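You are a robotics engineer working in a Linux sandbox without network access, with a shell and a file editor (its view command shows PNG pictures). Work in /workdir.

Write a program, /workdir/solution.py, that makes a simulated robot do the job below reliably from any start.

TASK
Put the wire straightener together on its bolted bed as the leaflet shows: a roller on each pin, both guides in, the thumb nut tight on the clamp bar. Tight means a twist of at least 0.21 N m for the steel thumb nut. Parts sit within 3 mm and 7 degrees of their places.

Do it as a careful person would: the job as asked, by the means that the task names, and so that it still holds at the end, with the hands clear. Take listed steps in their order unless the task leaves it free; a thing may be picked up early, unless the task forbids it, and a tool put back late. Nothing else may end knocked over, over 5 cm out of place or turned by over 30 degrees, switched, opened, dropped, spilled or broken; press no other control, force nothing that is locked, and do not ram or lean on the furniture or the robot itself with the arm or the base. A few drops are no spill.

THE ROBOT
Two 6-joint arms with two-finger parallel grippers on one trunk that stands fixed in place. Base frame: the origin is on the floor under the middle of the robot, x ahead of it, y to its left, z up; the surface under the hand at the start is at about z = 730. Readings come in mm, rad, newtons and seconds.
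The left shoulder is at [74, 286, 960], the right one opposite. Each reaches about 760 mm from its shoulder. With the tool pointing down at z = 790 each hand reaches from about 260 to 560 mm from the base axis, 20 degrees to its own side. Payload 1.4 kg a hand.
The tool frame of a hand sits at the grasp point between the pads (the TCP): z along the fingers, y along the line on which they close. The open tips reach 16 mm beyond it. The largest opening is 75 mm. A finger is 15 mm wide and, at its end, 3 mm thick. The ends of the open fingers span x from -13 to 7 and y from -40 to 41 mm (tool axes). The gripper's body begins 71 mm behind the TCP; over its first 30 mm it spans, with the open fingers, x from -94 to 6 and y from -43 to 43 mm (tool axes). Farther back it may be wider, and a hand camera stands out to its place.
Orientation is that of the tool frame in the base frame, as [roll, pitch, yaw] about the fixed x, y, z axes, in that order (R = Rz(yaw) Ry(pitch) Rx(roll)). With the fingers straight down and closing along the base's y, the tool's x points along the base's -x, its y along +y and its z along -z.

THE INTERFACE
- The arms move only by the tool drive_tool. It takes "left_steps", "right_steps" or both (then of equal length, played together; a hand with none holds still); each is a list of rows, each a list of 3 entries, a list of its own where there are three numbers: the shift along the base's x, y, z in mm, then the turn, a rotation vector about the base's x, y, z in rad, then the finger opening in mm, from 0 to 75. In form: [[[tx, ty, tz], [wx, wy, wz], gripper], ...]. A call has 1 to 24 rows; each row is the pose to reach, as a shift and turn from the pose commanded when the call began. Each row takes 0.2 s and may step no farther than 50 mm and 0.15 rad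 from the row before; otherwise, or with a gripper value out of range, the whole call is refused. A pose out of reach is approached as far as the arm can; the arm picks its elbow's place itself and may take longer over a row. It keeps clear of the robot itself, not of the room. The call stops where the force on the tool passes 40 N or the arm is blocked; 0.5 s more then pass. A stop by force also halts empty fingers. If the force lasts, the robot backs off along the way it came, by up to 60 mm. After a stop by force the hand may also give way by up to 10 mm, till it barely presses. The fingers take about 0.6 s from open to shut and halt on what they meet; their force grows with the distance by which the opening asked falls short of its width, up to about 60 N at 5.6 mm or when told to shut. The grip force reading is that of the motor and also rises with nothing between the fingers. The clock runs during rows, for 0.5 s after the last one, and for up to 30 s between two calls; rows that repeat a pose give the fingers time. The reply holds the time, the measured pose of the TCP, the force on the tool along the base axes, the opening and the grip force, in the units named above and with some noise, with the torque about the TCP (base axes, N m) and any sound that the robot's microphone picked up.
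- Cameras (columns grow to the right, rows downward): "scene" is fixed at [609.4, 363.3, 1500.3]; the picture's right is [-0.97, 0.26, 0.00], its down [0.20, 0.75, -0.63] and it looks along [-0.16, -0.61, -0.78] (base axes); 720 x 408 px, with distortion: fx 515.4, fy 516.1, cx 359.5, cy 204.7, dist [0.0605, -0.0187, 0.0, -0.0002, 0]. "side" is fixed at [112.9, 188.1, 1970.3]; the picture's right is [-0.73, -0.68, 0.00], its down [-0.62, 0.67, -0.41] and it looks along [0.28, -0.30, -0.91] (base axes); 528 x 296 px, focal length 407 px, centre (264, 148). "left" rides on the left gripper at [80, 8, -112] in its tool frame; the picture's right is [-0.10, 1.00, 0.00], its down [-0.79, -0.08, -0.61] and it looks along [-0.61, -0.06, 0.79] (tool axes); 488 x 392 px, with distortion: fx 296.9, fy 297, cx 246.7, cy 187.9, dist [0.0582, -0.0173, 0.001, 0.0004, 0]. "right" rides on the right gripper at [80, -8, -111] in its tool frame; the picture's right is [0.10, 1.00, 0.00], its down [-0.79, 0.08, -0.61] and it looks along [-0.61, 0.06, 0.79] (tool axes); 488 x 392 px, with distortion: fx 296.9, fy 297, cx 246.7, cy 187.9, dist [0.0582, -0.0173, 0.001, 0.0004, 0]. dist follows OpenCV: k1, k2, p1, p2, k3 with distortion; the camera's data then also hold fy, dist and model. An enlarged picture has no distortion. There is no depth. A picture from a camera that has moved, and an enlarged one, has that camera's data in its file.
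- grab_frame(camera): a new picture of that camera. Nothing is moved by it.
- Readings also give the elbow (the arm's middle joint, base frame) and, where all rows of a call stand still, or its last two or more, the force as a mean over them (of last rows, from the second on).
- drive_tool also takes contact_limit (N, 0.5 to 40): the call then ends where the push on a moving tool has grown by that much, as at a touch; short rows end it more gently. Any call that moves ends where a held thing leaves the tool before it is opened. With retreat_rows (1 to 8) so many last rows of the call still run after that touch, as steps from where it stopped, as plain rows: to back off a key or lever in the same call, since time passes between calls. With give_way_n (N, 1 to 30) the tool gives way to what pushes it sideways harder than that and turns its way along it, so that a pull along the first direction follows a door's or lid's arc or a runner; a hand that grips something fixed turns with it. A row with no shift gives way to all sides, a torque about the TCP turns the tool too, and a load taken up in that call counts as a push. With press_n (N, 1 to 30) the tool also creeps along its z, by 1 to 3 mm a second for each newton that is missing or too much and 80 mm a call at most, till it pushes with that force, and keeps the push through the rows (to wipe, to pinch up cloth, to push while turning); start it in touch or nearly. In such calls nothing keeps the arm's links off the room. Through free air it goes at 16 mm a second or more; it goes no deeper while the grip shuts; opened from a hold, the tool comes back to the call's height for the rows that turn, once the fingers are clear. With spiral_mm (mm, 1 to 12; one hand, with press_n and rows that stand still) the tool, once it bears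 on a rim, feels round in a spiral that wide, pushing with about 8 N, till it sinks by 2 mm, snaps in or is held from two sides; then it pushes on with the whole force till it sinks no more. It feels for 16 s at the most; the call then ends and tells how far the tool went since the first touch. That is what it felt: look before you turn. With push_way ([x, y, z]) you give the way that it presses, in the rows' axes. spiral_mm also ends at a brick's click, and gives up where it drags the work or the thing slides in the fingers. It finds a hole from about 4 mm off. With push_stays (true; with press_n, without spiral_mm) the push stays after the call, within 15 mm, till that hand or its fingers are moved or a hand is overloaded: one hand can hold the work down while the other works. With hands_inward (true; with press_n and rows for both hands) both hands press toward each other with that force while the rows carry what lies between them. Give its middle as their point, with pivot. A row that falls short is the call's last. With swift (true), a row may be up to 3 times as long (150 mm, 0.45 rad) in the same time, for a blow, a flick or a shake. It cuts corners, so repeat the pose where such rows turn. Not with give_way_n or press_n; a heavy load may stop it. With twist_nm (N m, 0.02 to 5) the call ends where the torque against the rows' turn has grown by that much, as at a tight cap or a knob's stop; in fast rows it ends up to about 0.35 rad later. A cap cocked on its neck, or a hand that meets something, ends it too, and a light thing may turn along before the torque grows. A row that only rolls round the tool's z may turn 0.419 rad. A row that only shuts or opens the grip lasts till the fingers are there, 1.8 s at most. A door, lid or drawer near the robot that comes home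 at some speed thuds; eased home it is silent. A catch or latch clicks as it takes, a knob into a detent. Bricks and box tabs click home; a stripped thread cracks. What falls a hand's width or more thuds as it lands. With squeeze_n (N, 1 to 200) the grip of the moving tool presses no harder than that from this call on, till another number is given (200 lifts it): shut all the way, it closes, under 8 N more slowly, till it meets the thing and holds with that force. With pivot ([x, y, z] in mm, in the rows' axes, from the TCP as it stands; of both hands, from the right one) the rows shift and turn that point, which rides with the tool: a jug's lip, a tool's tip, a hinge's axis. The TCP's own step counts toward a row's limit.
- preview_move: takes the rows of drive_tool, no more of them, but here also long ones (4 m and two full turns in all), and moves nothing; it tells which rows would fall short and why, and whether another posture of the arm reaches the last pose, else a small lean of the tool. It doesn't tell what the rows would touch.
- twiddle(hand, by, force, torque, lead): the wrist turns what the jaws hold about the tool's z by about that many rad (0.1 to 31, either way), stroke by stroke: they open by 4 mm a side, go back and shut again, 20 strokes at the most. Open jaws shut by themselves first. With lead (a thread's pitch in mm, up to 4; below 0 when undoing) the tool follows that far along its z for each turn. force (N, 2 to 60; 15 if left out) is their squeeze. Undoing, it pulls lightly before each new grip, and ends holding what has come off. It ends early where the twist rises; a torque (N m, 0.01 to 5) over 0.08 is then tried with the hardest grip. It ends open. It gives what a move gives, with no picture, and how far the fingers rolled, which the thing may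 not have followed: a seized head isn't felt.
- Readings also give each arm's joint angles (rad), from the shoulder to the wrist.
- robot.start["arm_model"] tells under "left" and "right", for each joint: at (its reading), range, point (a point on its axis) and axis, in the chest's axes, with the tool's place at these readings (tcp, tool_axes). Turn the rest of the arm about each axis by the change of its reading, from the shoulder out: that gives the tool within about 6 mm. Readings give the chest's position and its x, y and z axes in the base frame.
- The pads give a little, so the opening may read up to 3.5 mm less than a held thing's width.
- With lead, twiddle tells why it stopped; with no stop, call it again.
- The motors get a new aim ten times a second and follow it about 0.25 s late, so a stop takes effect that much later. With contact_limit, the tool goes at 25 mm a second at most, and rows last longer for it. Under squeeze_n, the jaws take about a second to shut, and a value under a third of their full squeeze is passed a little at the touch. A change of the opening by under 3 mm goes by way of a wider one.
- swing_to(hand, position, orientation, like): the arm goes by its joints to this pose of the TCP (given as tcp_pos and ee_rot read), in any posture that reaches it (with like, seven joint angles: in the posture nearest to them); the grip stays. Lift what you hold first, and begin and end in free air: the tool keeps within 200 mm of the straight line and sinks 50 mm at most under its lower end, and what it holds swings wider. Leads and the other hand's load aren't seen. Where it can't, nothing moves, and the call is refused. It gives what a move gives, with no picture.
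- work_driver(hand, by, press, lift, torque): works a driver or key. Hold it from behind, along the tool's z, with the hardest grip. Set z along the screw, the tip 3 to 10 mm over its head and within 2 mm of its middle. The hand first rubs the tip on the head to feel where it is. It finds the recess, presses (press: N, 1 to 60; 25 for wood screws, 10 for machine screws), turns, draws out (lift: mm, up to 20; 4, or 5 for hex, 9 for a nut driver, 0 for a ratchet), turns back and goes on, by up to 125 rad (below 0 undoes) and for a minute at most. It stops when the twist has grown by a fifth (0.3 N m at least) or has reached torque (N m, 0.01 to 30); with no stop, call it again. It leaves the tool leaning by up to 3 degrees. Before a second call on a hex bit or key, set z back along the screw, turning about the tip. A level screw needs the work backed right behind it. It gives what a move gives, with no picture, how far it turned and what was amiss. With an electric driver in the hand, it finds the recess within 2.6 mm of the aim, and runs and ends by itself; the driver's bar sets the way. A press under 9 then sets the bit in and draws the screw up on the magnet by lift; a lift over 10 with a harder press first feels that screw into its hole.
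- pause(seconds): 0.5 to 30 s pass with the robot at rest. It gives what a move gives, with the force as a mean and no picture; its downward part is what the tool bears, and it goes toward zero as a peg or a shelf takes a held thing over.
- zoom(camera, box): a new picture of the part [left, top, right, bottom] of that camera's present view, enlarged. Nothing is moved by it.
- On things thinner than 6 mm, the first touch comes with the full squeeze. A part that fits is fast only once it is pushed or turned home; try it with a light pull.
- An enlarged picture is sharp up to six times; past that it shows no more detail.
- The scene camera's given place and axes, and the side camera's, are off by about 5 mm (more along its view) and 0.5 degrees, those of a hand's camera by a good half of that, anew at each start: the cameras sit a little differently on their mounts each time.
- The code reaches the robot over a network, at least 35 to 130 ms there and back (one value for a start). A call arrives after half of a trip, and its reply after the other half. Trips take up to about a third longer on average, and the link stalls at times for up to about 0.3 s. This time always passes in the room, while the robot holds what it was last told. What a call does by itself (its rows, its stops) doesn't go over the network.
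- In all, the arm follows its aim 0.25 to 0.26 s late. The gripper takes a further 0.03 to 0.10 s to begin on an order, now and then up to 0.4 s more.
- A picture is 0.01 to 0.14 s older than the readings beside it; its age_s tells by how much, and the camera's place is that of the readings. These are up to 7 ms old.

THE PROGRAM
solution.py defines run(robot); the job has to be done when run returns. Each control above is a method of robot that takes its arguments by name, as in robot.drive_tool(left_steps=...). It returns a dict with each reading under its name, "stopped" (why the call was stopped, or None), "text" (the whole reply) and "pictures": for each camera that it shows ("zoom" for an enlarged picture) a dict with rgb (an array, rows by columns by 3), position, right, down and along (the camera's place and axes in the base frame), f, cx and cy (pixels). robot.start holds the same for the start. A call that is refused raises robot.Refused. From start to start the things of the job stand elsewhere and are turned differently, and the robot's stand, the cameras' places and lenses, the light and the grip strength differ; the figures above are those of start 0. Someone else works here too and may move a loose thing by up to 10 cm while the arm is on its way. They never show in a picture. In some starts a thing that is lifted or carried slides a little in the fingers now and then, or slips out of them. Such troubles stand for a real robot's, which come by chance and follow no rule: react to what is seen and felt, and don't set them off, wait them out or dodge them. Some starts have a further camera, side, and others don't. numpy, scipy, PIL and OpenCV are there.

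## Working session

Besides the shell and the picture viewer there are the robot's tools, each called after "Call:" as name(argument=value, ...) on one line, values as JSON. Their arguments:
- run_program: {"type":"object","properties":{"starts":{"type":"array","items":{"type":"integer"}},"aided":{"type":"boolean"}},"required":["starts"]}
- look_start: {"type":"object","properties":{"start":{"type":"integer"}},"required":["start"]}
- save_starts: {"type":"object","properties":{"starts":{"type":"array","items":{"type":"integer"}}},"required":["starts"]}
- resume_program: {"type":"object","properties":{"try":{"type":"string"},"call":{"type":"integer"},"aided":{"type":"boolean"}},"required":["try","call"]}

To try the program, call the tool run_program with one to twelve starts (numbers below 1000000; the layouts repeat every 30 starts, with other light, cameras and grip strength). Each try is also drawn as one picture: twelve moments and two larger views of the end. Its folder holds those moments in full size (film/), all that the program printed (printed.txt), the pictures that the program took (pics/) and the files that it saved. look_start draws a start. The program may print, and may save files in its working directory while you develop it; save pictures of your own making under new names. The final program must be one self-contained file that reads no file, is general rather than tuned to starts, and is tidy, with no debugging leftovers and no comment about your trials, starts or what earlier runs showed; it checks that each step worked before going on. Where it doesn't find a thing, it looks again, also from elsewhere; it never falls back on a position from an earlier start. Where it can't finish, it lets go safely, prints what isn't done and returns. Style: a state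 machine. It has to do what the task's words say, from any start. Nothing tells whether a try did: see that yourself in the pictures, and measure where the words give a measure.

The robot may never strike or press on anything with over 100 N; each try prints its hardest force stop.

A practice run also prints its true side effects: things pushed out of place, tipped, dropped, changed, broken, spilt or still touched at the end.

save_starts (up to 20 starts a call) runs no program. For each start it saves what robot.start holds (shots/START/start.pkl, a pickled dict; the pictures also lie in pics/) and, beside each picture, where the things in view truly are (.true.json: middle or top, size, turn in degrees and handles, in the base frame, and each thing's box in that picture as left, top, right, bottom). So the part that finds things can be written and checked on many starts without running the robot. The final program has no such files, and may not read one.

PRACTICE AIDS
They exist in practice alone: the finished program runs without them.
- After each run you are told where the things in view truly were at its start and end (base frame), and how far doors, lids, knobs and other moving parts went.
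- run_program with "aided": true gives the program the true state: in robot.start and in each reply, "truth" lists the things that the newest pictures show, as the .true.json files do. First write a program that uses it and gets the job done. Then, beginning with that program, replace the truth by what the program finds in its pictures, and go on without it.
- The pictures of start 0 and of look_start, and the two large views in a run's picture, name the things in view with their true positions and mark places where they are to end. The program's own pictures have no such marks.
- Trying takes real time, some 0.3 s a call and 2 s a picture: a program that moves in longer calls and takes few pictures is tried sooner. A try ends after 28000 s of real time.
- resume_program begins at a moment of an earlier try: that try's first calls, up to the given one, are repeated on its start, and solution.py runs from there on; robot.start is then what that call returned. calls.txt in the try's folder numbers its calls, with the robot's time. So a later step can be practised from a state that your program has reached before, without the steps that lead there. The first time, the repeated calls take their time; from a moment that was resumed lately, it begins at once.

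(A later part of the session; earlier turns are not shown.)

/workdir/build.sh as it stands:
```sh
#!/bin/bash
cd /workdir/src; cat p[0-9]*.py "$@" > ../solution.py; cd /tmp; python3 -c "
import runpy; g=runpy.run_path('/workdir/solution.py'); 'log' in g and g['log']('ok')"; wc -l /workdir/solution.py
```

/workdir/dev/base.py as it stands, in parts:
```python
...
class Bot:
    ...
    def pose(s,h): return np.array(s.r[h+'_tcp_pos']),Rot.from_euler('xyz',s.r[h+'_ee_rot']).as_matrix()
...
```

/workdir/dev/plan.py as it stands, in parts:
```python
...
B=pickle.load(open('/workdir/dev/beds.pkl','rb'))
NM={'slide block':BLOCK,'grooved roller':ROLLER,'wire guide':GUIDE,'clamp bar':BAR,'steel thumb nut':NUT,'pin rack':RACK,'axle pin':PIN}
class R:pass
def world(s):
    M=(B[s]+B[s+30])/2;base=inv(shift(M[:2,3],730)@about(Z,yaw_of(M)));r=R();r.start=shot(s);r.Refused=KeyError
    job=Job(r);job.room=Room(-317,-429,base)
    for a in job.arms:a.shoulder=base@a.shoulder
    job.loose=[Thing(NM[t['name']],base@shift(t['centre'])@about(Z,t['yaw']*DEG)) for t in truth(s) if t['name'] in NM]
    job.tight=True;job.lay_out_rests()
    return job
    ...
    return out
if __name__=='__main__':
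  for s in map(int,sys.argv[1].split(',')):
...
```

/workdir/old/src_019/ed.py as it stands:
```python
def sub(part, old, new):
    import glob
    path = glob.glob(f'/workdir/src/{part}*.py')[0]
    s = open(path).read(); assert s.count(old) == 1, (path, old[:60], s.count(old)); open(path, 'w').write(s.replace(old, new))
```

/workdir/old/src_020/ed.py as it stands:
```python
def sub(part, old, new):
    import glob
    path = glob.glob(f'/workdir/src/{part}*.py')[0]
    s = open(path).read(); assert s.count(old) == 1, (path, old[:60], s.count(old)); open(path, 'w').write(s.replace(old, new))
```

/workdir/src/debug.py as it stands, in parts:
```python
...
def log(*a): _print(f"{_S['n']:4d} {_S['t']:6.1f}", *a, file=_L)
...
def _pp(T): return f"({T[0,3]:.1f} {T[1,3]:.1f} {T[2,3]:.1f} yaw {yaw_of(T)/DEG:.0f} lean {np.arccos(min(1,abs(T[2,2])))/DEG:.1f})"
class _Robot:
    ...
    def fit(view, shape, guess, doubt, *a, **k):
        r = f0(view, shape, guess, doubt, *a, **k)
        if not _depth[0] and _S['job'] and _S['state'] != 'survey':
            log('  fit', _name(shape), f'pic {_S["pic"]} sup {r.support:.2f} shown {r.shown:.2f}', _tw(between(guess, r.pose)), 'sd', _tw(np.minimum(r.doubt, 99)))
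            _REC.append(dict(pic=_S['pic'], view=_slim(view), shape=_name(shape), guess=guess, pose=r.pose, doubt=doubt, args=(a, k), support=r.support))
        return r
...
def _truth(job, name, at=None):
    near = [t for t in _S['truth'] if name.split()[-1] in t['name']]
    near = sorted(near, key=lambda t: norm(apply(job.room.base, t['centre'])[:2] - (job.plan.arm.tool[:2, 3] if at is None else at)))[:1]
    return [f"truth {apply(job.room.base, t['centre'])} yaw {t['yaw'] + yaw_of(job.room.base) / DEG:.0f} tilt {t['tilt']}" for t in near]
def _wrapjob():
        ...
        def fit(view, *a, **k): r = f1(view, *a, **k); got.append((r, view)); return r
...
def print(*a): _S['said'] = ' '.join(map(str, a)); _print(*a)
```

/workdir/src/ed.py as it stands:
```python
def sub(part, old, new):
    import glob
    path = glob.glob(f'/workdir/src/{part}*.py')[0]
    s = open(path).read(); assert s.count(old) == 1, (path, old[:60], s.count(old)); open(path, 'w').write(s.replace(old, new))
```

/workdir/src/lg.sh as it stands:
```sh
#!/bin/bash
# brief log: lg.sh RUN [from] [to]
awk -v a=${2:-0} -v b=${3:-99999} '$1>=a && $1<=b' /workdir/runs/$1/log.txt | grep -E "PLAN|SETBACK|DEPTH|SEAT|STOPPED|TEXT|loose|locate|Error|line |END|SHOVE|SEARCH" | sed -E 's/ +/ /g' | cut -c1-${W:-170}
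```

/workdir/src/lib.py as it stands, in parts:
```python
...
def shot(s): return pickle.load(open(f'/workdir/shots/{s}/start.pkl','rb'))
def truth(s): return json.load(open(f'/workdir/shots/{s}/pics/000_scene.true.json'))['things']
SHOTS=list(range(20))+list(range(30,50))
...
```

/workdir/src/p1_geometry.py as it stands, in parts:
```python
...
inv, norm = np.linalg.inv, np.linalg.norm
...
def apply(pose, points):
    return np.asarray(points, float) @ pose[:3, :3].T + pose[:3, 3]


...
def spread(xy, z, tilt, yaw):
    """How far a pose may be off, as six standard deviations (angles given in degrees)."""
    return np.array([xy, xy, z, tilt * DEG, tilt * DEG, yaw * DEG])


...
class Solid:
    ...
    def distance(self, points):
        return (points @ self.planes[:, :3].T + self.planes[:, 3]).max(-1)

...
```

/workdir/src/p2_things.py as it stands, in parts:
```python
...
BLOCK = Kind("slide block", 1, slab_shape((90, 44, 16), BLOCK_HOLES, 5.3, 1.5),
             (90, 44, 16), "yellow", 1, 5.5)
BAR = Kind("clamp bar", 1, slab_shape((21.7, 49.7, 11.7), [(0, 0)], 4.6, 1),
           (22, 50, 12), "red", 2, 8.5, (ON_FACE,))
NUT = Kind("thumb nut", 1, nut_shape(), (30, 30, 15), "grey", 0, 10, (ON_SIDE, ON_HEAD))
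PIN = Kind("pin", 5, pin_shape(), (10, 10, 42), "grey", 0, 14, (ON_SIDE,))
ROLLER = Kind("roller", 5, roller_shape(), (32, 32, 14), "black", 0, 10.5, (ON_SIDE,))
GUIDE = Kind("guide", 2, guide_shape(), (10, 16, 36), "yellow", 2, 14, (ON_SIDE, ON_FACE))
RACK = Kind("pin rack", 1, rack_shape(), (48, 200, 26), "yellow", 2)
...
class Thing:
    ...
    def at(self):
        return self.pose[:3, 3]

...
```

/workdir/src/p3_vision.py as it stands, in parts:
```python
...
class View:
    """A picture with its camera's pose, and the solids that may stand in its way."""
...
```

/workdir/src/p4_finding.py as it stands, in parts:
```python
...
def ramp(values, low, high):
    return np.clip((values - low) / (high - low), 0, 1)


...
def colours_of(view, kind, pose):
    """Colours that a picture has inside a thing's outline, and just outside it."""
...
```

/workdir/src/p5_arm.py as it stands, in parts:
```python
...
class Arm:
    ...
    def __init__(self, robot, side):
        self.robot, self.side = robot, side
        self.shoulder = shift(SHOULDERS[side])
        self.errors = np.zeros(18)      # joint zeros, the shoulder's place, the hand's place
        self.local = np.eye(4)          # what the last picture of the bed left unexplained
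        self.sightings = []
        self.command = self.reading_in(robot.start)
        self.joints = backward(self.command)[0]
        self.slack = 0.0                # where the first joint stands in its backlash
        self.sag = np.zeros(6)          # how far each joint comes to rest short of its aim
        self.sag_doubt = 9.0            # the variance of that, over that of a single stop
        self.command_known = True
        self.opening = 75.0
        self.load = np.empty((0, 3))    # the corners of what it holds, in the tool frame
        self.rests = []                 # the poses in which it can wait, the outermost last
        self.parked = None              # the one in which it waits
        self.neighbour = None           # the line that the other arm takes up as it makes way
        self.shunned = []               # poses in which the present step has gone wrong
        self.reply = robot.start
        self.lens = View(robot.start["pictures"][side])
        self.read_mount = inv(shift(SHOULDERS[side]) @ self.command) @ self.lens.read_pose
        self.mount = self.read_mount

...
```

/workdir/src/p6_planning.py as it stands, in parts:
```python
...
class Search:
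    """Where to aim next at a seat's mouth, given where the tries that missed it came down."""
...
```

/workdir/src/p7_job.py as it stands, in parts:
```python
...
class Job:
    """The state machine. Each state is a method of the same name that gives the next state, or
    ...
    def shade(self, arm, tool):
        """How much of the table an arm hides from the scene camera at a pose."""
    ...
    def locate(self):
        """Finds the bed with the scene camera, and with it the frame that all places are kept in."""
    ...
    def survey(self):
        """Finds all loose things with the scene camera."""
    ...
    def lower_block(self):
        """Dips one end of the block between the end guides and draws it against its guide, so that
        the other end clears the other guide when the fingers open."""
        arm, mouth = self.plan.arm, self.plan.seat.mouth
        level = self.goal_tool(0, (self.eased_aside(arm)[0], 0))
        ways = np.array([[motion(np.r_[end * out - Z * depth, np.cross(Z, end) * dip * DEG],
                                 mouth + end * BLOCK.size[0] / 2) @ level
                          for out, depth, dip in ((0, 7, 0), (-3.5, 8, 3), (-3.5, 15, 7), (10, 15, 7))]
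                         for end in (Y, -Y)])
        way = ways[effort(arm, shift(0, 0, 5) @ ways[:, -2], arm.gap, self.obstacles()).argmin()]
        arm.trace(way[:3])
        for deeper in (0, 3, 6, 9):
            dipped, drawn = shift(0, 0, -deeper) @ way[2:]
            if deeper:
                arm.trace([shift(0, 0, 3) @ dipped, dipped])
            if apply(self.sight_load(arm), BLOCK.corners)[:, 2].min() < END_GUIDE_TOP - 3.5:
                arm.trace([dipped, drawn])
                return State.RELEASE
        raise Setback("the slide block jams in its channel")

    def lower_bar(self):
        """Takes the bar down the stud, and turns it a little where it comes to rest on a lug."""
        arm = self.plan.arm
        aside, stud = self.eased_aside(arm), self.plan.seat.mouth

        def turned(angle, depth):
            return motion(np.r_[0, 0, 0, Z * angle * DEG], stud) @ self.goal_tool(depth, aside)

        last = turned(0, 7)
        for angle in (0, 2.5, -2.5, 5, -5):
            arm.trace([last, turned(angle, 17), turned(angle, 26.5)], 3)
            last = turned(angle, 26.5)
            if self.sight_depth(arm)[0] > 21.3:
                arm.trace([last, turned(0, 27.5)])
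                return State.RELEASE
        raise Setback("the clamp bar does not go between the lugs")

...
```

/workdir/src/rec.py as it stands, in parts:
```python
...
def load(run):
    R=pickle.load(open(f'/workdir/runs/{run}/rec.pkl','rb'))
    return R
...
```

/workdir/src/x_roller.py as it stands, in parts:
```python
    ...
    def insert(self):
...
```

```bash
cd /workdir; for s in 0 4; do echo == $s; grep -E "X |DEPTH|SEAT|SETB" runs/021_start$s/log.txt | sed -E 's/ +/ /g' | awk '/ X /{tag=$NF; next} {sub(/^ ?[0-9]+ [0-9.]+ /,""); sub(/DEPTH /,""); sub(/try 0 aim \[[^]]*\] /,""); sub(/yaw [-0-9]+ /,""); print tag, $0; tag=""}' | cut -c1-110; done
```

```text
== 0
 pin seen -0.3 [ 1.3 -1.2] kin 1.3 truth [-34.4 -5.3 47. ] tilt 0
 pin try 1 aim [-0.9 0.8] seen -0.3 [-1.6 -0.7] kin 2.3 truth [-37.4 -5.3 47. ] tilt 0
 pin try 2 aim [0. 1.3] seen 5.7 [0.5 0.7] kin 6.5 truth [-35.4 -4.3 41. ] tilt 0
 SEAT pin pic 76 sup 0.43 shown 0.68 [0.6 0.6 -0.4 | 0.0 0.0 0.0] ev 2 True truth [-36.4 -4.3 31. ] tilt 0
 pin seen 0.7 [-0. -1.4] kin 1.7 truth [-37.2 -58.3 47. ] tilt 0
 pin try 1 aim [0. 1.] seen 9.7 [0.1 0.3] kin 9.5 truth [-35.2 -56.3 37. ] tilt 1
 SEAT pin pic 108 sup 0.52 shown 0.69 [0.5 0.4 -0.2 | 0.0 0.0 0.0] ev 4 True truth [-35.2 -56.3 31. ] tilt 0
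peck roller seen -0.0 [ 1.7 -0. ] kin 2.2 truth [-34.4 -4.3 59. ] tilt 1
deeper roller seen 0.2 [2.2 0.8] kin 3.2 truth [-34.4 -4.3 59. ] tilt 1
slide roller seen 8.4 [-1.3 -0.6] kin 8.4 truth [-37.4 -5.3 50. ] tilt 1
peck roller seen 7.9 [ 0.3 -0.2] kin 8.2 truth [-35.4 -4.3 51. ] tilt 0
peck roller seen 5.3 [1.6 0.6] kin 6.7 truth [-34.4 -4.3 54. ] tilt 1
peck roller seen 5.2 [-0.3 -1.2] kin 6.5 truth [-36.4 -5.3 54. ] tilt 0
peck roller seen 7.5 [0.2 1.2] kin 8.1 truth [-35.4 -3.3 51. ] tilt 0
peck roller seen 5.4 [0.5 0.7] kin 6.9 truth [-35.4 -4.3 53. ] tilt 1
peck roller seen 6.5 [0.2 0.3] kin 7.3 truth [-35.4 -4.3 52. ] tilt 0
peck roller seen 7.2 [0.8 1.2] kin 7.5 truth [-35.4 -3.3 52. ] tilt 0
peck roller seen 5.2 [ 0. -0.2] kin 6.5 truth [-36.4 -4.3 54. ] tilt 0
peck roller seen 5.5 [ 0.3 -0. ] kin 6.6 truth [-35.4 -4.3 53. ] tilt 0
 roller seen 0.2 [0.9 0.2] kin 2.0 truth [-35.4 -4.3 59. ] tilt 1
 roller try 1 aim [-1. -0.1] seen 4.7 [-0.4 -0.7] kin 6.0 truth [-36.4 -5.3 54. ] tilt 0
 SEAT roller pic 217 sup 0.69 shown 0.91 [-0.1 -0.5 0.2 | -0.0 0.0 -0.0] ev 35 True truth [-36.4 -5.3 33. ] ti
peck roller seen 7.0 [-0. -0.2] kin 7.2 truth [-36.2 -57.3 52. ] tilt 0
peck roller seen 6.7 [0.8 0.6] kin 7.3 truth [-35.2 -56.3 52. ] tilt 0
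peck roller seen 0.2 [-0.4 -0.7] kin 2.5 truth [-36.2 -57.3 59. ] tilt 1
deeper roller seen 0.3 [ 0.1 -0.3] kin 3.3 truth [-36.2 -57.3 59. ] tilt 1
slide roller seen 0.3 [0.2 0.1] kin 2.3 truth [-36.2 -56.3 59. ] tilt 1
peck roller seen 0.3 [1. 0.3] kin 1.8 truth [-35.2 -56.3 59. ] tilt 0
slide0 roller seen 8.3 [-1.2 -0.9] kin 7.7 truth [-37.2 -57.3 51. ] tilt 0
peck roller seen 5.3 [0.6 0.9] kin 6.4 truth [-35.2 -55.3 54. ] tilt 0
peck roller seen 0.3 [ 1.9 -0. ] kin 2.2 truth [-34.2 -56.3 59. ] tilt 0
slide0 roller seen 0.3 [0.8 0.4] kin 1.8 truth [-35.2 -56.3 59. ] tilt 1
circle roller seen 0.3 [1.9 0.2] kin 1.9 truth [-34.2 -56.3 59. ] tilt 0
peck roller seen -0.1 [2. 2.1] kin 2.0 truth [-34.2 -54.3 59. ] tilt 1
deeper roller seen 0.2 [2.1 3. ] kin 2.9 truth [-34.2 -53.3 59. ] tilt 1
slide roller seen 0.0 [1.2 1.2] kin 2.0 truth [-35.2 -55.3 59. ] tilt 2
peck roller seen 7.0 [0.2 0.1] kin 6.9 truth [-35.2 -56.3 52. ] tilt 0
peck roller seen 0.2 [ 0. -0.4] kin 2.1 truth [-36.2 -57.3 59. ] tilt 1
deeper roller seen 0.4 [0.7 0.2] kin 3.0 truth [-35.2 -56.3 59. ] tilt 1
slide roller seen 0.3 [0.5 0.2] kin 1.5 truth [-35.2 -56.3 59. ] tilt 1
peck roller seen 7.8 [-0.2 0.3] kin 7.9 truth [-36.2 -56.3 51. ] tilt 0
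 roller seen 5.0 [ 1.8 -0.3] kin 6.2 truth [-34.2 -57.3 54. ] tilt 1
 SEAT roller pic 332 sup 0.71 shown 0.93 [-0.5 0.3 0.0 | 0.0 -0.0 -0.0] ev 37 True truth [-36.2 -56.3 33. ] ti
== 4
 pin seen 7.2 [0.6 0.3] kin 7.8 truth [-42.1 -6. 40. ] tilt 1
 SEAT pin pic 60 sup 0.58 shown 0.70 [-0.2 0.1 0.7 | -0.0 -0.1 -0.0] ev 6 True truth [-42.1 -6. 31. ] tilt 0
 pin seen 1.9 [-0.6 -1.1] kin 3.3 truth [-45.2 -60. 47. ] tilt 1
 pin try 1 aim [0.6 0.8] seen 6.3 [0.6 0.6] kin 6.8 truth [-43.2 -58. 41. ] tilt 1
 SEAT pin pic 93 sup 0.60 shown 0.70 [-0.7 -0.1 1.0 | 0.0 -0.0 0.0] ev 6 True truth [-43.2 -58. 31. ] tilt 0
peck roller seen 6.7 [-0.3 -0.1] kin 7.0 truth [-43.1 -6. 52. ] tilt 1
peck roller seen 0.0 [-0.8 -0.8] kin 1.6 truth [-42.1 -6. 59. ] tilt 0
slide0 roller seen -0.3 [0.5 0.9] kin 0.6 truth [-41.1 -4. 59. ] tilt 0
circle roller seen 0.0 [-0.8 -0.8] kin 1.3 truth [-42.1 -6. 59. ] tilt 1
peck roller seen 7.0 [ 0.6 -0. ] kin 7.8 truth [-42.1 -6. 52. ] tilt 0
peck roller seen 6.1 [0.8 0.9] kin 7.0 truth [-42.1 -5. 53. ] tilt 0
peck roller seen -0.4 [1. 1.1] kin 1.5 truth [-41.1 -5. 59. ] tilt 1
deeper roller seen -0.2 [1.6 1.4] kin 2.4 truth [-40.1 -4. 59. ] tilt 1
slide roller seen -0.2 [ 0. -0.] kin 1.3 truth [-42.1 -6. 59. ] tilt 2
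peck roller seen -0.2 [1.1 0.3] kin 2.3 truth [-41.1 -5. 59. ] tilt 1
slide0 roller seen -0.1 [-0.4 0.1] kin 1.5 truth [-42.1 -6. 59. ] tilt 1
circle roller seen -0.1 [0.9 0.2] kin 2.0 truth [-41.1 -5. 59. ] tilt 1
peck roller seen 0.1 [-0.6 -0.2] kin 1.6 truth [-43.1 -6. 59. ] tilt 1
deeper roller seen 13.1 [-1. -0.6] kin 12.8 truth [-43.1 -6. 46. ] tilt 0
peck roller seen -0.1 [-0. 0.2] kin 2.2 truth [-42.1 -5. 59. ] tilt 0
slide0 roller seen -0.1 [-0.1 -0.3] kin 2.3 truth [-42.1 -6. 59. ] tilt 1
circle roller seen -0.0 [-0.5 -0.2] kin 2.1 truth [-42.1 -6. 59. ] tilt 0
peck roller seen 5.2 [ 0.4 -0.6] kin 6.4 truth [-42.1 -7. 53. ] tilt 1
peck roller seen 7.0 [-1.5 -0.1] kin 7.9 truth [-44.1 -6. 52. ] tilt 1
 roller seen 6.1 [-0.1 -0.2] kin 6.4 truth [-42.1 -6. 53. ] tilt 0
 SEAT roller pic 208 sup 0.73 shown 0.95 [-0.2 -0.1 0.3 | -0.0 0.0 0.0] ev 38 True truth [-42.1 -6. 33. ] tilt
peck roller seen 7.8 [0.5 0.1] kin 7.4 truth [-42.2 -58. 51. ] tilt 0
peck roller seen -0.0 [0.8 0.8] kin 2.3 truth [-41.2 -57. 59. ] tilt 1
slide0 roller seen 0.0 [0.6 0.3] kin 2.1 truth [-42.2 -58. 59. ] tilt 1
circle roller seen 0.2 [0.4 0.3] kin 1.8 truth [-42.2 -58. 59. ] tilt 0
peck roller seen 7.0 [-0.7 -0.4] kin 6.8 truth [-43.2 -58. 52. ] tilt 0
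peck roller seen 0.3 [-1.2 -0.3] kin 1.8 truth [-42.2 -58. 59. ] tilt 0
slide0 roller seen -0.0 [0.2 0.1] kin 1.4 truth [-41.2 -57. 59. ] tilt 1
circle roller seen 6.3 [-2.2 -0.8] kin 6.4 truth [-43.2 -58. 53. ] tilt 1
peck roller seen 7.1 [0.4 0.1] kin 8.1 truth [-41.2 -58. 52. ] tilt 0
peck roller seen 0.2 [ 1.1 -0. ] kin 2.7 truth [-41.2 -58. 59. ] tilt 0
slide0 roller seen 0.2 [ 0.6 -0.1] kin 2.1 truth [-41.2 -58. 59. ] tilt 0
circle roller seen 0.3 [ 0.6 -0.2] kin 2.1 truth [-41.2 -58. 59. ] tilt 1
peck roller seen 0.1 [-0. 0.5] kin 2.3 truth [-42.2 -57. 59. ] tilt 0
deeper roller seen 0.4 [0. 0.4] kin 3.6 truth [-42.2 -57. 59. ] tilt 0
slide roller seen 0.5 [0.2 0.2] kin 3.5 truth [-42.2 -58. 59. ] tilt 0
peck roller seen 5.5 [0.9 0.4] kin 6.6 truth [-42.2 -58. 53. ] tilt 0
peck roller seen 5.4 [0.8 0.2] kin 6.7 truth [-42.2 -58. 54. ] tilt 0
peck roller seen 0.2 [-0.4 -0.4] kin 2.0 truth [-41.2 -58. 59. ] tilt 0
slide0 roller seen 0.1 [1.2 0.6] kin 1.7 truth [-40.2 -57. 59. ] tilt 0
circle roller seen 0.3 [-0.9 -0.7] kin 1.5 truth [-42.2 -58. 59. ] tilt 0
 roller seen 0.2 [0. 0.2] kin 2.7 truth [-42.2 -58. 59. ] tilt 0
 roller try 1 aim [-0. -0.4] seen 6.9 [-1. -0.4] kin 7.1 truth [-42.2 -58. 52. ] tilt 0
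 SEAT roller pic 334 sup 0.75 shown 0.92 [-1.7 -0.9 -0.2 | -0.0 -0.0 -0.0] ev 38 True truth [-43.2 -58. 33. ] 
```

```bash
cd /workdir; python3 - <<'EOF'
import sys; sys.path.insert(0,'/workdir/src')
from ed import sub
sub('p7','''        self.probe = Search((0.7, 6) if seat.kind is BLOCK else (1.2, 1.2))''','''        self.probe = Search({BLOCK: (0.7, 6), ROLLER: 0.6}.get(seat.kind, 1.2))''')
EOF
for r in 020_start0 021_start0 020_start4 021_start4; do grep -m1 loose runs/$r/log.txt | cut -c14-; done; grep -c . runs/021_start0/log.txt; grep -B3 -A12 -m1 "SURVEY" runs/021_start0/log.txt | cut -c1-150 | head -8; cat runs/021_start0/printed.txt
```

```text
 loose rac -82,-173 0.77; blo -127,-82 0.77; pin -6,-175 0.71; pin -44,-174 0.68; pin -82,-173 0.68; pin -120,-172 0.69; pin -158,-171 0.68; rol -195,115 0.83; bar 73,-160 0.80; rol -221,-128 0.80; rol -70,-339 0.79; rol -91,-275 0.78; rol -204,-361 0.77; gui -270,-263 0.74; nut 83,-248 0.72; gui 75,74 0.61;
 loose rac -82,-173 0.77; blo -127,-82 0.78; pin -6,-175 0.71; pin -44,-174 0.68; pin -82,-173 0.68; pin -120,-172 0.69; pin -158,-171 0.67; bar 73,-160 0.80; rol -70,-338 0.78; rol -91,-275 0.78; rol -204,-360 0.77; rol -220,-127 0.76; rol -194,116 0.75; gui -270,-263 0.74; nut 83,-248 0.72; gui 75,74 0.60;
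 loose rac -40,-165 0.75; blo -113,178 0.81; pin 36,-165 0.71; pin -2,-165 0.61; pin -40,-165 0.71; pin -78,-165 0.71; pin -117,-164 0.70; bar -176,37 0.83; rol -158,-255 0.80; rol -178,-115 0.80; rol 23,-256 0.80; rol -14,-367 0.80; nut 102,-255 0.78; gui 11,202 0.73; rol -200,-392 0.70; gui -152,-310 0.67;
 loose rac -40,-165 0.75; blo -113,178 0.81; pin 36,-165 0.70; pin -2,-165 0.61; pin -40,-165 0.71; pin -78,-165 0.71; pin -116,-164 0.71; bar -176,37 0.83; rol -178,-113 0.79; nut 102,-255 0.78; rol 22,-254 0.77; rol -15,-365 0.77; rol -158,-253 0.76; gui 11,202 0.73; rol -200,-390 0.67; gui -152,-310 0.67;
432
  25   47.6   camera pic 26 wide True sup 0.65 shown 0.87 [-1.0 -1.6 -1.0 | -0.0 0.3 0.6] sd [0.9 1.0 1.0 | 0.1 0.2 0.2]
  25   47.6   ERRORS left [ 0.2  0.6 -0.5  4.  -0.4 -2. ] [12.6  7.  -0. ]
  25   47.6   ERRORS right [-0.7 -0.1 -0.1 -2.3  2.3  4.4] [-15.2  -1.7   0.1]
  25   47.6 SURVEY cpu 4
  26   52.1   travel r (-243.1 -285.3 290.0 yaw -180 lean 0.0) miss [0.6 -1.0 1.2 | 0.1 -0.5 -0.3] F [ 0.1  0.3 -1.6] gap 75.0
  27   55.2   travel l (-259.2 388.2 290.0 yaw -160 lean 0.0) miss [-2.2 -0.8 -1.9 | -0.4 0.6 -0.0] F [-2.6 -0.2 -1.5] gap 74.9
  33   55.2   loose rac -82,-173 0.77; blo -127,-82 0.78; pin -6,-175 0.71; pin -44,-174 0.68; pin -82,-173 0.68; pin -120,-172 0.69; pin -158,-171 0.
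  33   55.2 CHOOSE cpu 16
```

```bash
cd /workdir; ls runs | tr '\n' ' '; ls runs/020_start9/pics | head -40 | tr '\n' ' '; cat runs/020_start9/pics/*scene*.json | head -c 600
```

```text
002_start0 003_start0 005_start0 006_start0 007_start0 008_start14 008_start19 008_start5 008_start9 009_start0 009_start30 010_start1 010_start10 010_start12 010_start14 010_start15 010_start16 010_start17 010_start19 010_start2 010_start4 010_start5 010_start9 011_start0 011_start1 012_start0 013_start1 013_start11 014_start0 015_start0 015_start1 015_start17 015_start4 016_start0 016_start1 016_start11 016_start12 016_start17 016_start2 016_start3 016_start4 016_start5 017_start0 017_start11 017_start12 017_start17 017_start2 017_start4 017_start5 018_start0 018_start1 018_start7 019_start0 019_start7 020_start0 020_start1 020_start12 020_start2 020_start4 020_start5 020_start7 020_start9 021_start0 021_start4 000_left.json 000_left.png 000_right.json 000_right.png 000_scene.json 000_scene.png 000_side.json 000_side.png 001_scene.json 001_scene.png 002_zoom.json 002_zoom.png 006_left.json 006_left.png 008_left.json 008_left.png 011_left.json 011_left.png 013_left.json 013_left.png 016_left.json 016_left.png 020_right.json 020_right.png 022_right.json 022_right.png 025_right.json 025_right.png 027_right.json 027_right.png 029_right.json 029_right.png 033_scene.json 033_scene.png 034_zoom.json 034_zoom.png 035_zoom.json 035_zoom.png 036_zoom.json 036_zoom.png {"position": [309.6, 692.5, 1514.7], "right": [-0.9928, -0.1198, 0.0], "down": [-0.0953, 0.7896, -0.6061], "along": [0.0726, -0.6018, -0.7954], "f": 457.0, "cx": 359.5, "cy": 204.7, "fy": 457.6, "dist": [0.0605, -0.0187, 0.0, -0.0002, 0], "model": "radial", "age_s": 0.065}{"position": [309.6, 692.5, 1514.7], "right": [-0.9928, -0.1198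, 0.0], "down": [-0.0953, 0.7896, -0.6061], "along": [0.0726, -0.6018, -0.7954], "f": 457.0, "cx": 359.5, "cy": 204.7, "fy": 457.6, "dist": [0.0605, -0.0187, 0.0, -0.0002, 0], "model": "radial", "age_s": 0.092}{"position": [309.6, 692.5, 1514.7], "right": [-0.9928
```

```bash
cd /workdir; cat > dev/survey.py <<'EOF'
"""replay LOCATE + first SURVEY of earlier runs"""
import sys;sys.path.insert(0,'/workdir/src')
import lib
from lib import *
NM={'slide block':BLOCK,'grooved roller':ROLLER,'wire guide':GUIDE,'clamp bar':BAR,'steel thumb nut':NUT,'pin rack':RACK,'axle pin':PIN}
def pictures(run):
    out=[]
    for f in sorted(glob.glob(f'/workdir/runs/{run}/pics/*.json'),key=lambda f:int(os.path.basename(f).split('_')[0])):
        if '/000_' in f or 'true' in f: continue
        d=json.load(open(f))
        if d['position'][2]>1300: d['file']=f[:-4]+'png';out.append(d)
    return out
class Fake:
    Refused=KeyError
    def __init__(s,run,skip=0):
        n=int(run.split('start')[1]);s.start=shot(n if n in SHOTS else n%30);s.pics=pictures(run);s.i=0
    def nxt(s,name):
        d=dict(s.pics[s.i]);s.i+=1;d['rgb']=cv2.imread(d['file'])[:,:,::-1].copy();return {'pictures':{name:d}}
    def grab_frame(s,camera):
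        while 'dist' not in s.pics[s.i]: s.i+=1
        return s.nxt(camera)
    def zoom(s,camera,box): return s.nxt('zoom')
def job_for(run):
    r=Fake(run);job=Job(r);job.park=lambda *a:None;job.locate();return job
if __name__=='__main__':
  rows=[]
  for run in sys.argv[1].split(','):
    s=int(run.split('start')[1])
    try: job=job_for(run)
    except Exception as e: print(run,repr(e));continue
    T=[(NM[t['name']],apply(job.room.base,t['centre'])) for t in truth(s%30) if t['name'] in NM]
    def ron(view,thing):
        roller,nut=(fit(view,k.shape,thing.pose,spread(5,1,.2,5)) for k in (ROLLER,NUT))
        within,_=colours_of(view,ROLLER,roller.pose);light=np.quantile(np.log((within+6.)/(view.table+6.)).mean(1),.15)
        k,p=min(T,key=lambda t:norm(t[1][:2]-thing.at[:2]))
        if k in (ROLLER,NUT) and norm(p[:2]-thing.at[:2])<14 and max(roller.support,nut.support)>.55 and roller.shown>.7: rows.append((k is ROLLER,roller.support-nut.support,light))
        return ron0(view,thing)
    ron0=globals().setdefault('_r0',lib.roller_or_nut);lib.roller_or_nut=ron
    try: job.survey()
    except Exception as e: print(run,repr(e));continue
    bad=[]
    for k,p in T:
        d=[(norm(t.at[:2]-p[:2]),t.score) for t in job.loose if t.kind is k]
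        if not d or min(d)[0]>14: bad.append(f'MISS {k.name} {p[:2]}')
    print(run,len(job.loose),'min score',{k.name.split()[-1]:round(float(min([t.score for t in job.loose if t.kind is k],default=0)),2) for k in (BLOCK,BAR,NUT,ROLLER,GUIDE,PIN)},*bad,flush=True)
  pickle.dump(rows,open(f'/tmp/ron_{os.getpid()}.pkl','wb'))
EOF
rm -f /tmp/ron_*; (python3 dev/survey.py 020_start0,020_start1,020_start2,016_start3,020_start4,020_start5 > /tmp/s1.txt &) ; python3 dev/survey.py 020_start7,020_start9,017_start11,020_start12,017_start17,016_start16; sleep 8; cat /tmp/s1.txt; python3 - <<'EOF'
import glob,pickle,numpy as np
np.set_printoptions(precision=2,suppress=True,linewidth=170)
r=np.array(sum([pickle.load(open(f,'rb')) for f in glob.glob('/tmp/ron_*')],[]))
for k in (1,0):
    q=r[r[:,0]==k];z=(q[:,1]+.06)/.04-(q[:,2]+1.05)/.3
    print(k,len(q),'dsup',np.quantile(q[:,1],[0,.05,.5,.95,1]),'light',np.quantile(q[:,2],[0,.05,.5,.95,1]),'z',np.quantile(z,[0,.05,.5,.95,1]))
EOF
```

```text
020_start7 18 min score {'block': 0.74, 'bar': 0.78, 'nut': 0.77, 'roller': 0.75, 'guide': 0.68, 'pin': 0.64}
020_start9 14 min score {'block': 0.48, 'bar': 0.79, 'nut': 0.8, 'roller': 0.77, 'guide': 0.64, 'pin': 0.66} MISS slide block [-238.22  -19.97] MISS pin [-146.56 -170.32] MISS pin [-109.09 -169.5 ] MISS roller [-264.12 -109.85] MISS guide [-111.47  -79.7 ]
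017_start11 IndexError('list index out of range')
020_start12 18 min score {'block': 0.81, 'bar': 0.81, 'nut': 0.75, 'roller': 0.76, 'guide': 0.75, 'pin': 0.7} MISS roller [-227.25 -320.62] MISS thumb nut [  64.81 -305.62]
017_start17 IndexError('list index out of range')
016_start16 IndexError('list index out of range')
020_start0 16 min score {'block': 0.77, 'bar': 0.8, 'nut': 0.72, 'roller': 0.75, 'guide': 0.61, 'pin': 0.68}
020_start1 18 min score {'block': 0.77, 'bar': 0.82, 'nut': 0.8, 'roller': 0.73, 'guide': 0.71, 'pin': 0.69}
020_start2 17 min score {'block': 0.78, 'bar': 0.8, 'nut': 0.74, 'roller': 0.75, 'guide': 0.69, 'pin': 0.65}
1 25 dsup [0.01 0.02 0.04 0.09 0.09] light [-2.21 -2.18 -1.77 -1.69 -1.67] z [4.25 4.34 5.43 6.4  6.74]
0 13 dsup [-0.22 -0.22 -0.19 -0.18 -0.18] light [-0.62 -0.62 -0.54 -0.36 -0.36] z [-6.32 -6.12 -4.94 -4.43 -4.33]
```

```bash
cd /workdir; grep -m1 loose runs/020_start12/log.txt | cut -c14-; grep "loose" runs/020_start9/log.txt | head -3| cut -c1-400; grep -E "travel" runs/020_start9/log.txt | head -16 | cut -c1-110;  python3 -c "
import cv2
a=cv2.imread('runs/020_start9/pics/033_scene.png');cv2.imwrite('/tmp/a.png',cv2.resize(a,None,fx=1.6,fy=1.6))"
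```

```text
 loose rac -51,-179 0.74; blo -144,198 0.81; ree -30,313 0.75; ree -131,313 0.72; pin 24,-162 0.71; pin -14,-171 0.71; pin -51,-179 0.70; pin -88,-187 0.70; pin -125,-195 0.71; rol -148,53 0.81; bar -142,-381 0.81; rol -28,-325 0.80; rol 97,-114 0.80; rol -95,-291 0.80; rol -215,-318 0.79; gui -262,83 0.78; nut 78,-301 0.75; gui -120,-36 0.75;
  34   43.3   loose rac -67,-169 0.64; ree -31,314 0.69; pin 9,-168 0.66; pin -29,-169 0.66; pin -67,-170 0.67; rol -88,-238 0.81; rol -157,-258 0.81; rol -31,-358 0.81; rol 64,-315 0.81; nut -112,97 0.80; bar -103,-342 0.79; gui 40,-248 0.75; gui 115,-122 0.58;
  42   43.3   loose rac -67,-169 0.63; ree -31,314 0.70; pin 9,-168 0.65; pin -29,-169 0.70; pin -67,-170 0.69; rol -88,-238 0.81; rol -31,-358 0.81; rol -157,-258 0.81; rol 64,-315 0.81; nut -112,97 0.80; bar -103,-342 0.79; gui 40,-248 0.75; gui 115,-120 0.58;
  44   82.3   loose rac -67,-169 0.63; ree -31,314 0.70; pin 9,-168 0.65; pin -29,-169 0.70; pin -67,-170 0.69; rol -88,-238 0.81; rol -31,-358 0.81; rol -157,-258 0.81; rol 64,-315 0.81; nut -112,97 0.80; bar -103,-342 0.79; gui 40,-248 0.75; gui 115,-120 0.58; blo -232,-18 0.78;
   3    3.9   travel r (-492.0 -286.6 290.0 yaw 135 lean 0.0) miss [-1.8 -0.8 0.5 | -0.3 0.6 -0.2] F [1.3 0.  
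   4    6.5   travel l (-76.4 100.2 158.2 yaw 127 lean 30.0) miss [-1.6 0.4 -0.1 | 0.1 0.3 0.3] F [ 1.5 -0.5  
   6    9.9   travel l (-86.3 27.5 123.3 yaw 162 lean 25.0) miss [1.3 -1.0 -0.5 | 0.2 -0.0 -0.3] F [-1.3  1.2 
   8   14.5   travel l (-3.7 90.5 123.3 yaw 92 lean 25.0) miss [-1.7 1.7 -1.4 | 0.3 0.2 0.3] F [-1.9 -0.7  0.3
  10   18.3   travel l (-63.9 22.2 128.3 yaw 124 lean 21.5) miss [0.5 -1.6 1.8 | -0.6 0.5 -0.6] F [-2.5  1.8  
  12   22.3   travel l (-27.6 81.1 125.4 yaw 143 lean 49.7) miss [-0.2 0.5 -2.2 | 0.4 0.3 0.6] F [ 1.6  0.3 -0
  14   26.2   travel l (-69.0 138.9 290.0 yaw 135 lean 0.0) miss [0.2 0.1 1.3 | -0.1 0.1 -0.2] F [-2.9 -0.1 -1
  15   31.4   travel r (-123.3 -25.8 158.2 yaw -168 lean 30.0) miss [-0.0 2.9 0.5 | 0.4 -0.1 0.9] F [-3.3 -4.2
  17   34.8   travel r (-92.9 -69.7 123.3 yaw -133 lean 25.0) miss [0.4 -1.3 1.3 | -0.0 -0.1 -0.5] F [-5.  -4.
  19   37.6   travel r (-112.3 26.8 123.3 yaw 157 lean 25.0) miss [-3.4 -42.4 1.7 | 0.6 6.2 31.6] F [ 3.3  5.9
  21   39.3   travel r (-145.2 -62.4 128.3 yaw -172 lean 21.5) miss [30.6 20.8 -0.4 | -15.3 -9.3 11.9] F [ 0.7
  23   40.8   travel r (-132.9 -7.2 125.4 yaw -152 lean 49.7) miss [22.5 -21.4 5.0 | -1.5 32.0 10.9] F [1.  0.
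  26   43.3   travel r (-492.0 -286.6 290.0 yaw 135 lean 0.0) miss [385.0 255.0 -162.1 | -7.9 -16.7 73.7] F [ 
  43   82.3   travel l (-25.0 32.8 126.9 yaw 127 lean 5.0) miss [-44.3 106.6 164.9 | 3.8 3.5 7.7] F [-0.9  0.1
  46   87.2   travel l (-222.1 -22.5 87.0 yaw -23 lean 10.0) miss [90.3 145.6 162.2 | 12.1 -6.9 123.2] F [ 2.4
  71  123.8   travel l (-69.0 138.9 290.0 yaw 135 lean 0.0) miss [-48.9 46.6 -11.4 | 6.9 -2.4 2.1] F [-0.9  0.
```

View /tmp/a.png

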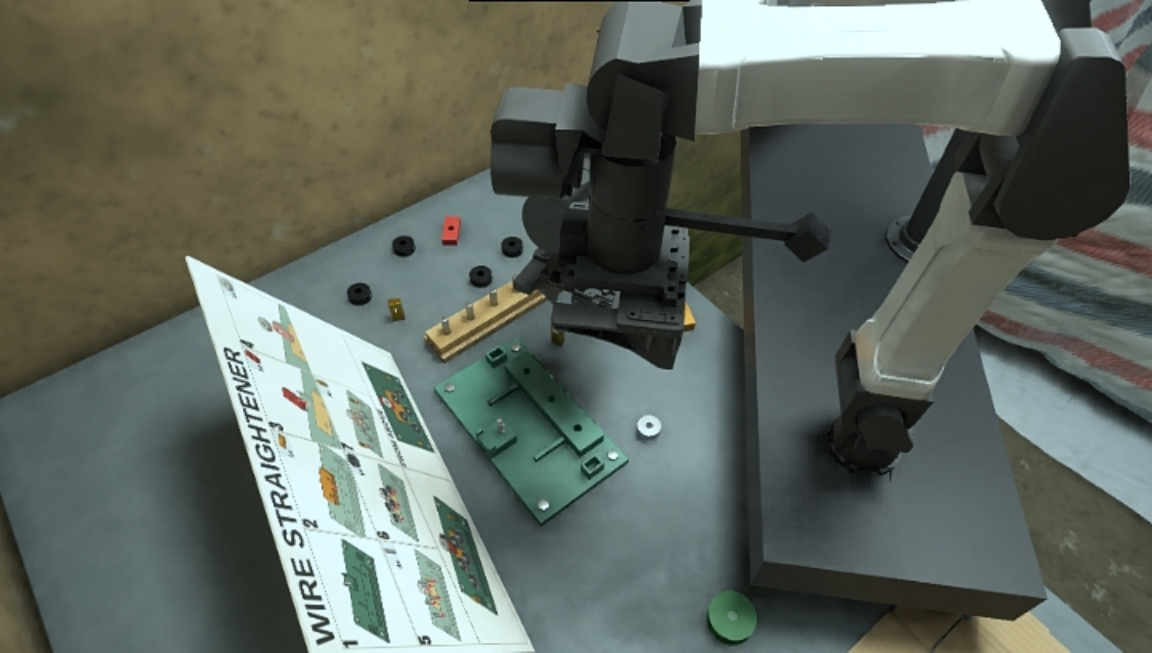

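```bash
cd /workdir; python3 - <<'EOF'
import sys; sys.path.insert(0,'/workdir/src')
from ed import sub
sub('p7','''        return ramp(beyond, 90, -30).sum()
''','''        return ramp(beyond, 90, -30) @ ramp(self.room.stand.distance(shadow), -20, 60)
''')
sub('debug','''_wrapjob()
''','''_wrapjob()
def _wrapmore():
    global hole_lead
    h0, l0 = hole_lead, Job.sight_load
    def hole_lead(view, pose):
        r = h0(view, pose); log('  HOLE', f'pic {_S["pic"]} lead {r:.3f}', pose[:3, 2]); return r
    def sight_load(self, arm):
        r = l0(self, arm)
        if _S['state'] == 'lower_block': log('  DIP', f'{apply(r, BLOCK.corners)[:, 2].min():.1f}', _pp(r), *_truth(self, 'block'))
        return r
    Job.sight_load = sight_load
_wrapmore()
''')
EOF
cat > /tmp/t.py <<'EOF'
import sys;sys.path.insert(0,'/workdir/dev')
from plan import *
for s in (0,1,4,7,9,39,33,46):
    job=world(s%30);v=View(shot(s)['pictures']['scene']);v.pose=job.room.base@v.pose;job.scene=v
    print(s,[[round(job.shade(a,r)) for r in a.rests] for a in job.arms])
EOF
python3 /tmp/t.py; sed -i 's/|SHOVE|SEARCH"/|SHOVE|SEARCH|DIP|HOLE|CAP"/' src/lg.sh; ./build.sh debug.py
```

```text
0 [[0, 0, 0, 0, 0, 0, 0], [0, 0]]
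1 [[0, 0, 0, 0, 0, 0, 0], [0, 0, 0]]
4 [[30, 32, 32, 19, 1, 0, 0], [0, 0, 0, 0]]
7 [[0, 0, 0, 0, 0, 0, 0], [0, 0]]
9 [[12, 20, 27, 29, 17, 5, 1], [0, 0, 0, 0, 0, 0, 0]]
39 [[3, 1, 0, 0, 0, 0, 0], [0, 0, 0, 0, 0, 0, 0]]
33 [[0, 0, 0, 0, 0, 0, 0], [0, 0]]
46 [[37, 41, 43, 44, 43, 37, 24], [0, 0, 0, 0]]
2293 /workdir/solution.py
```

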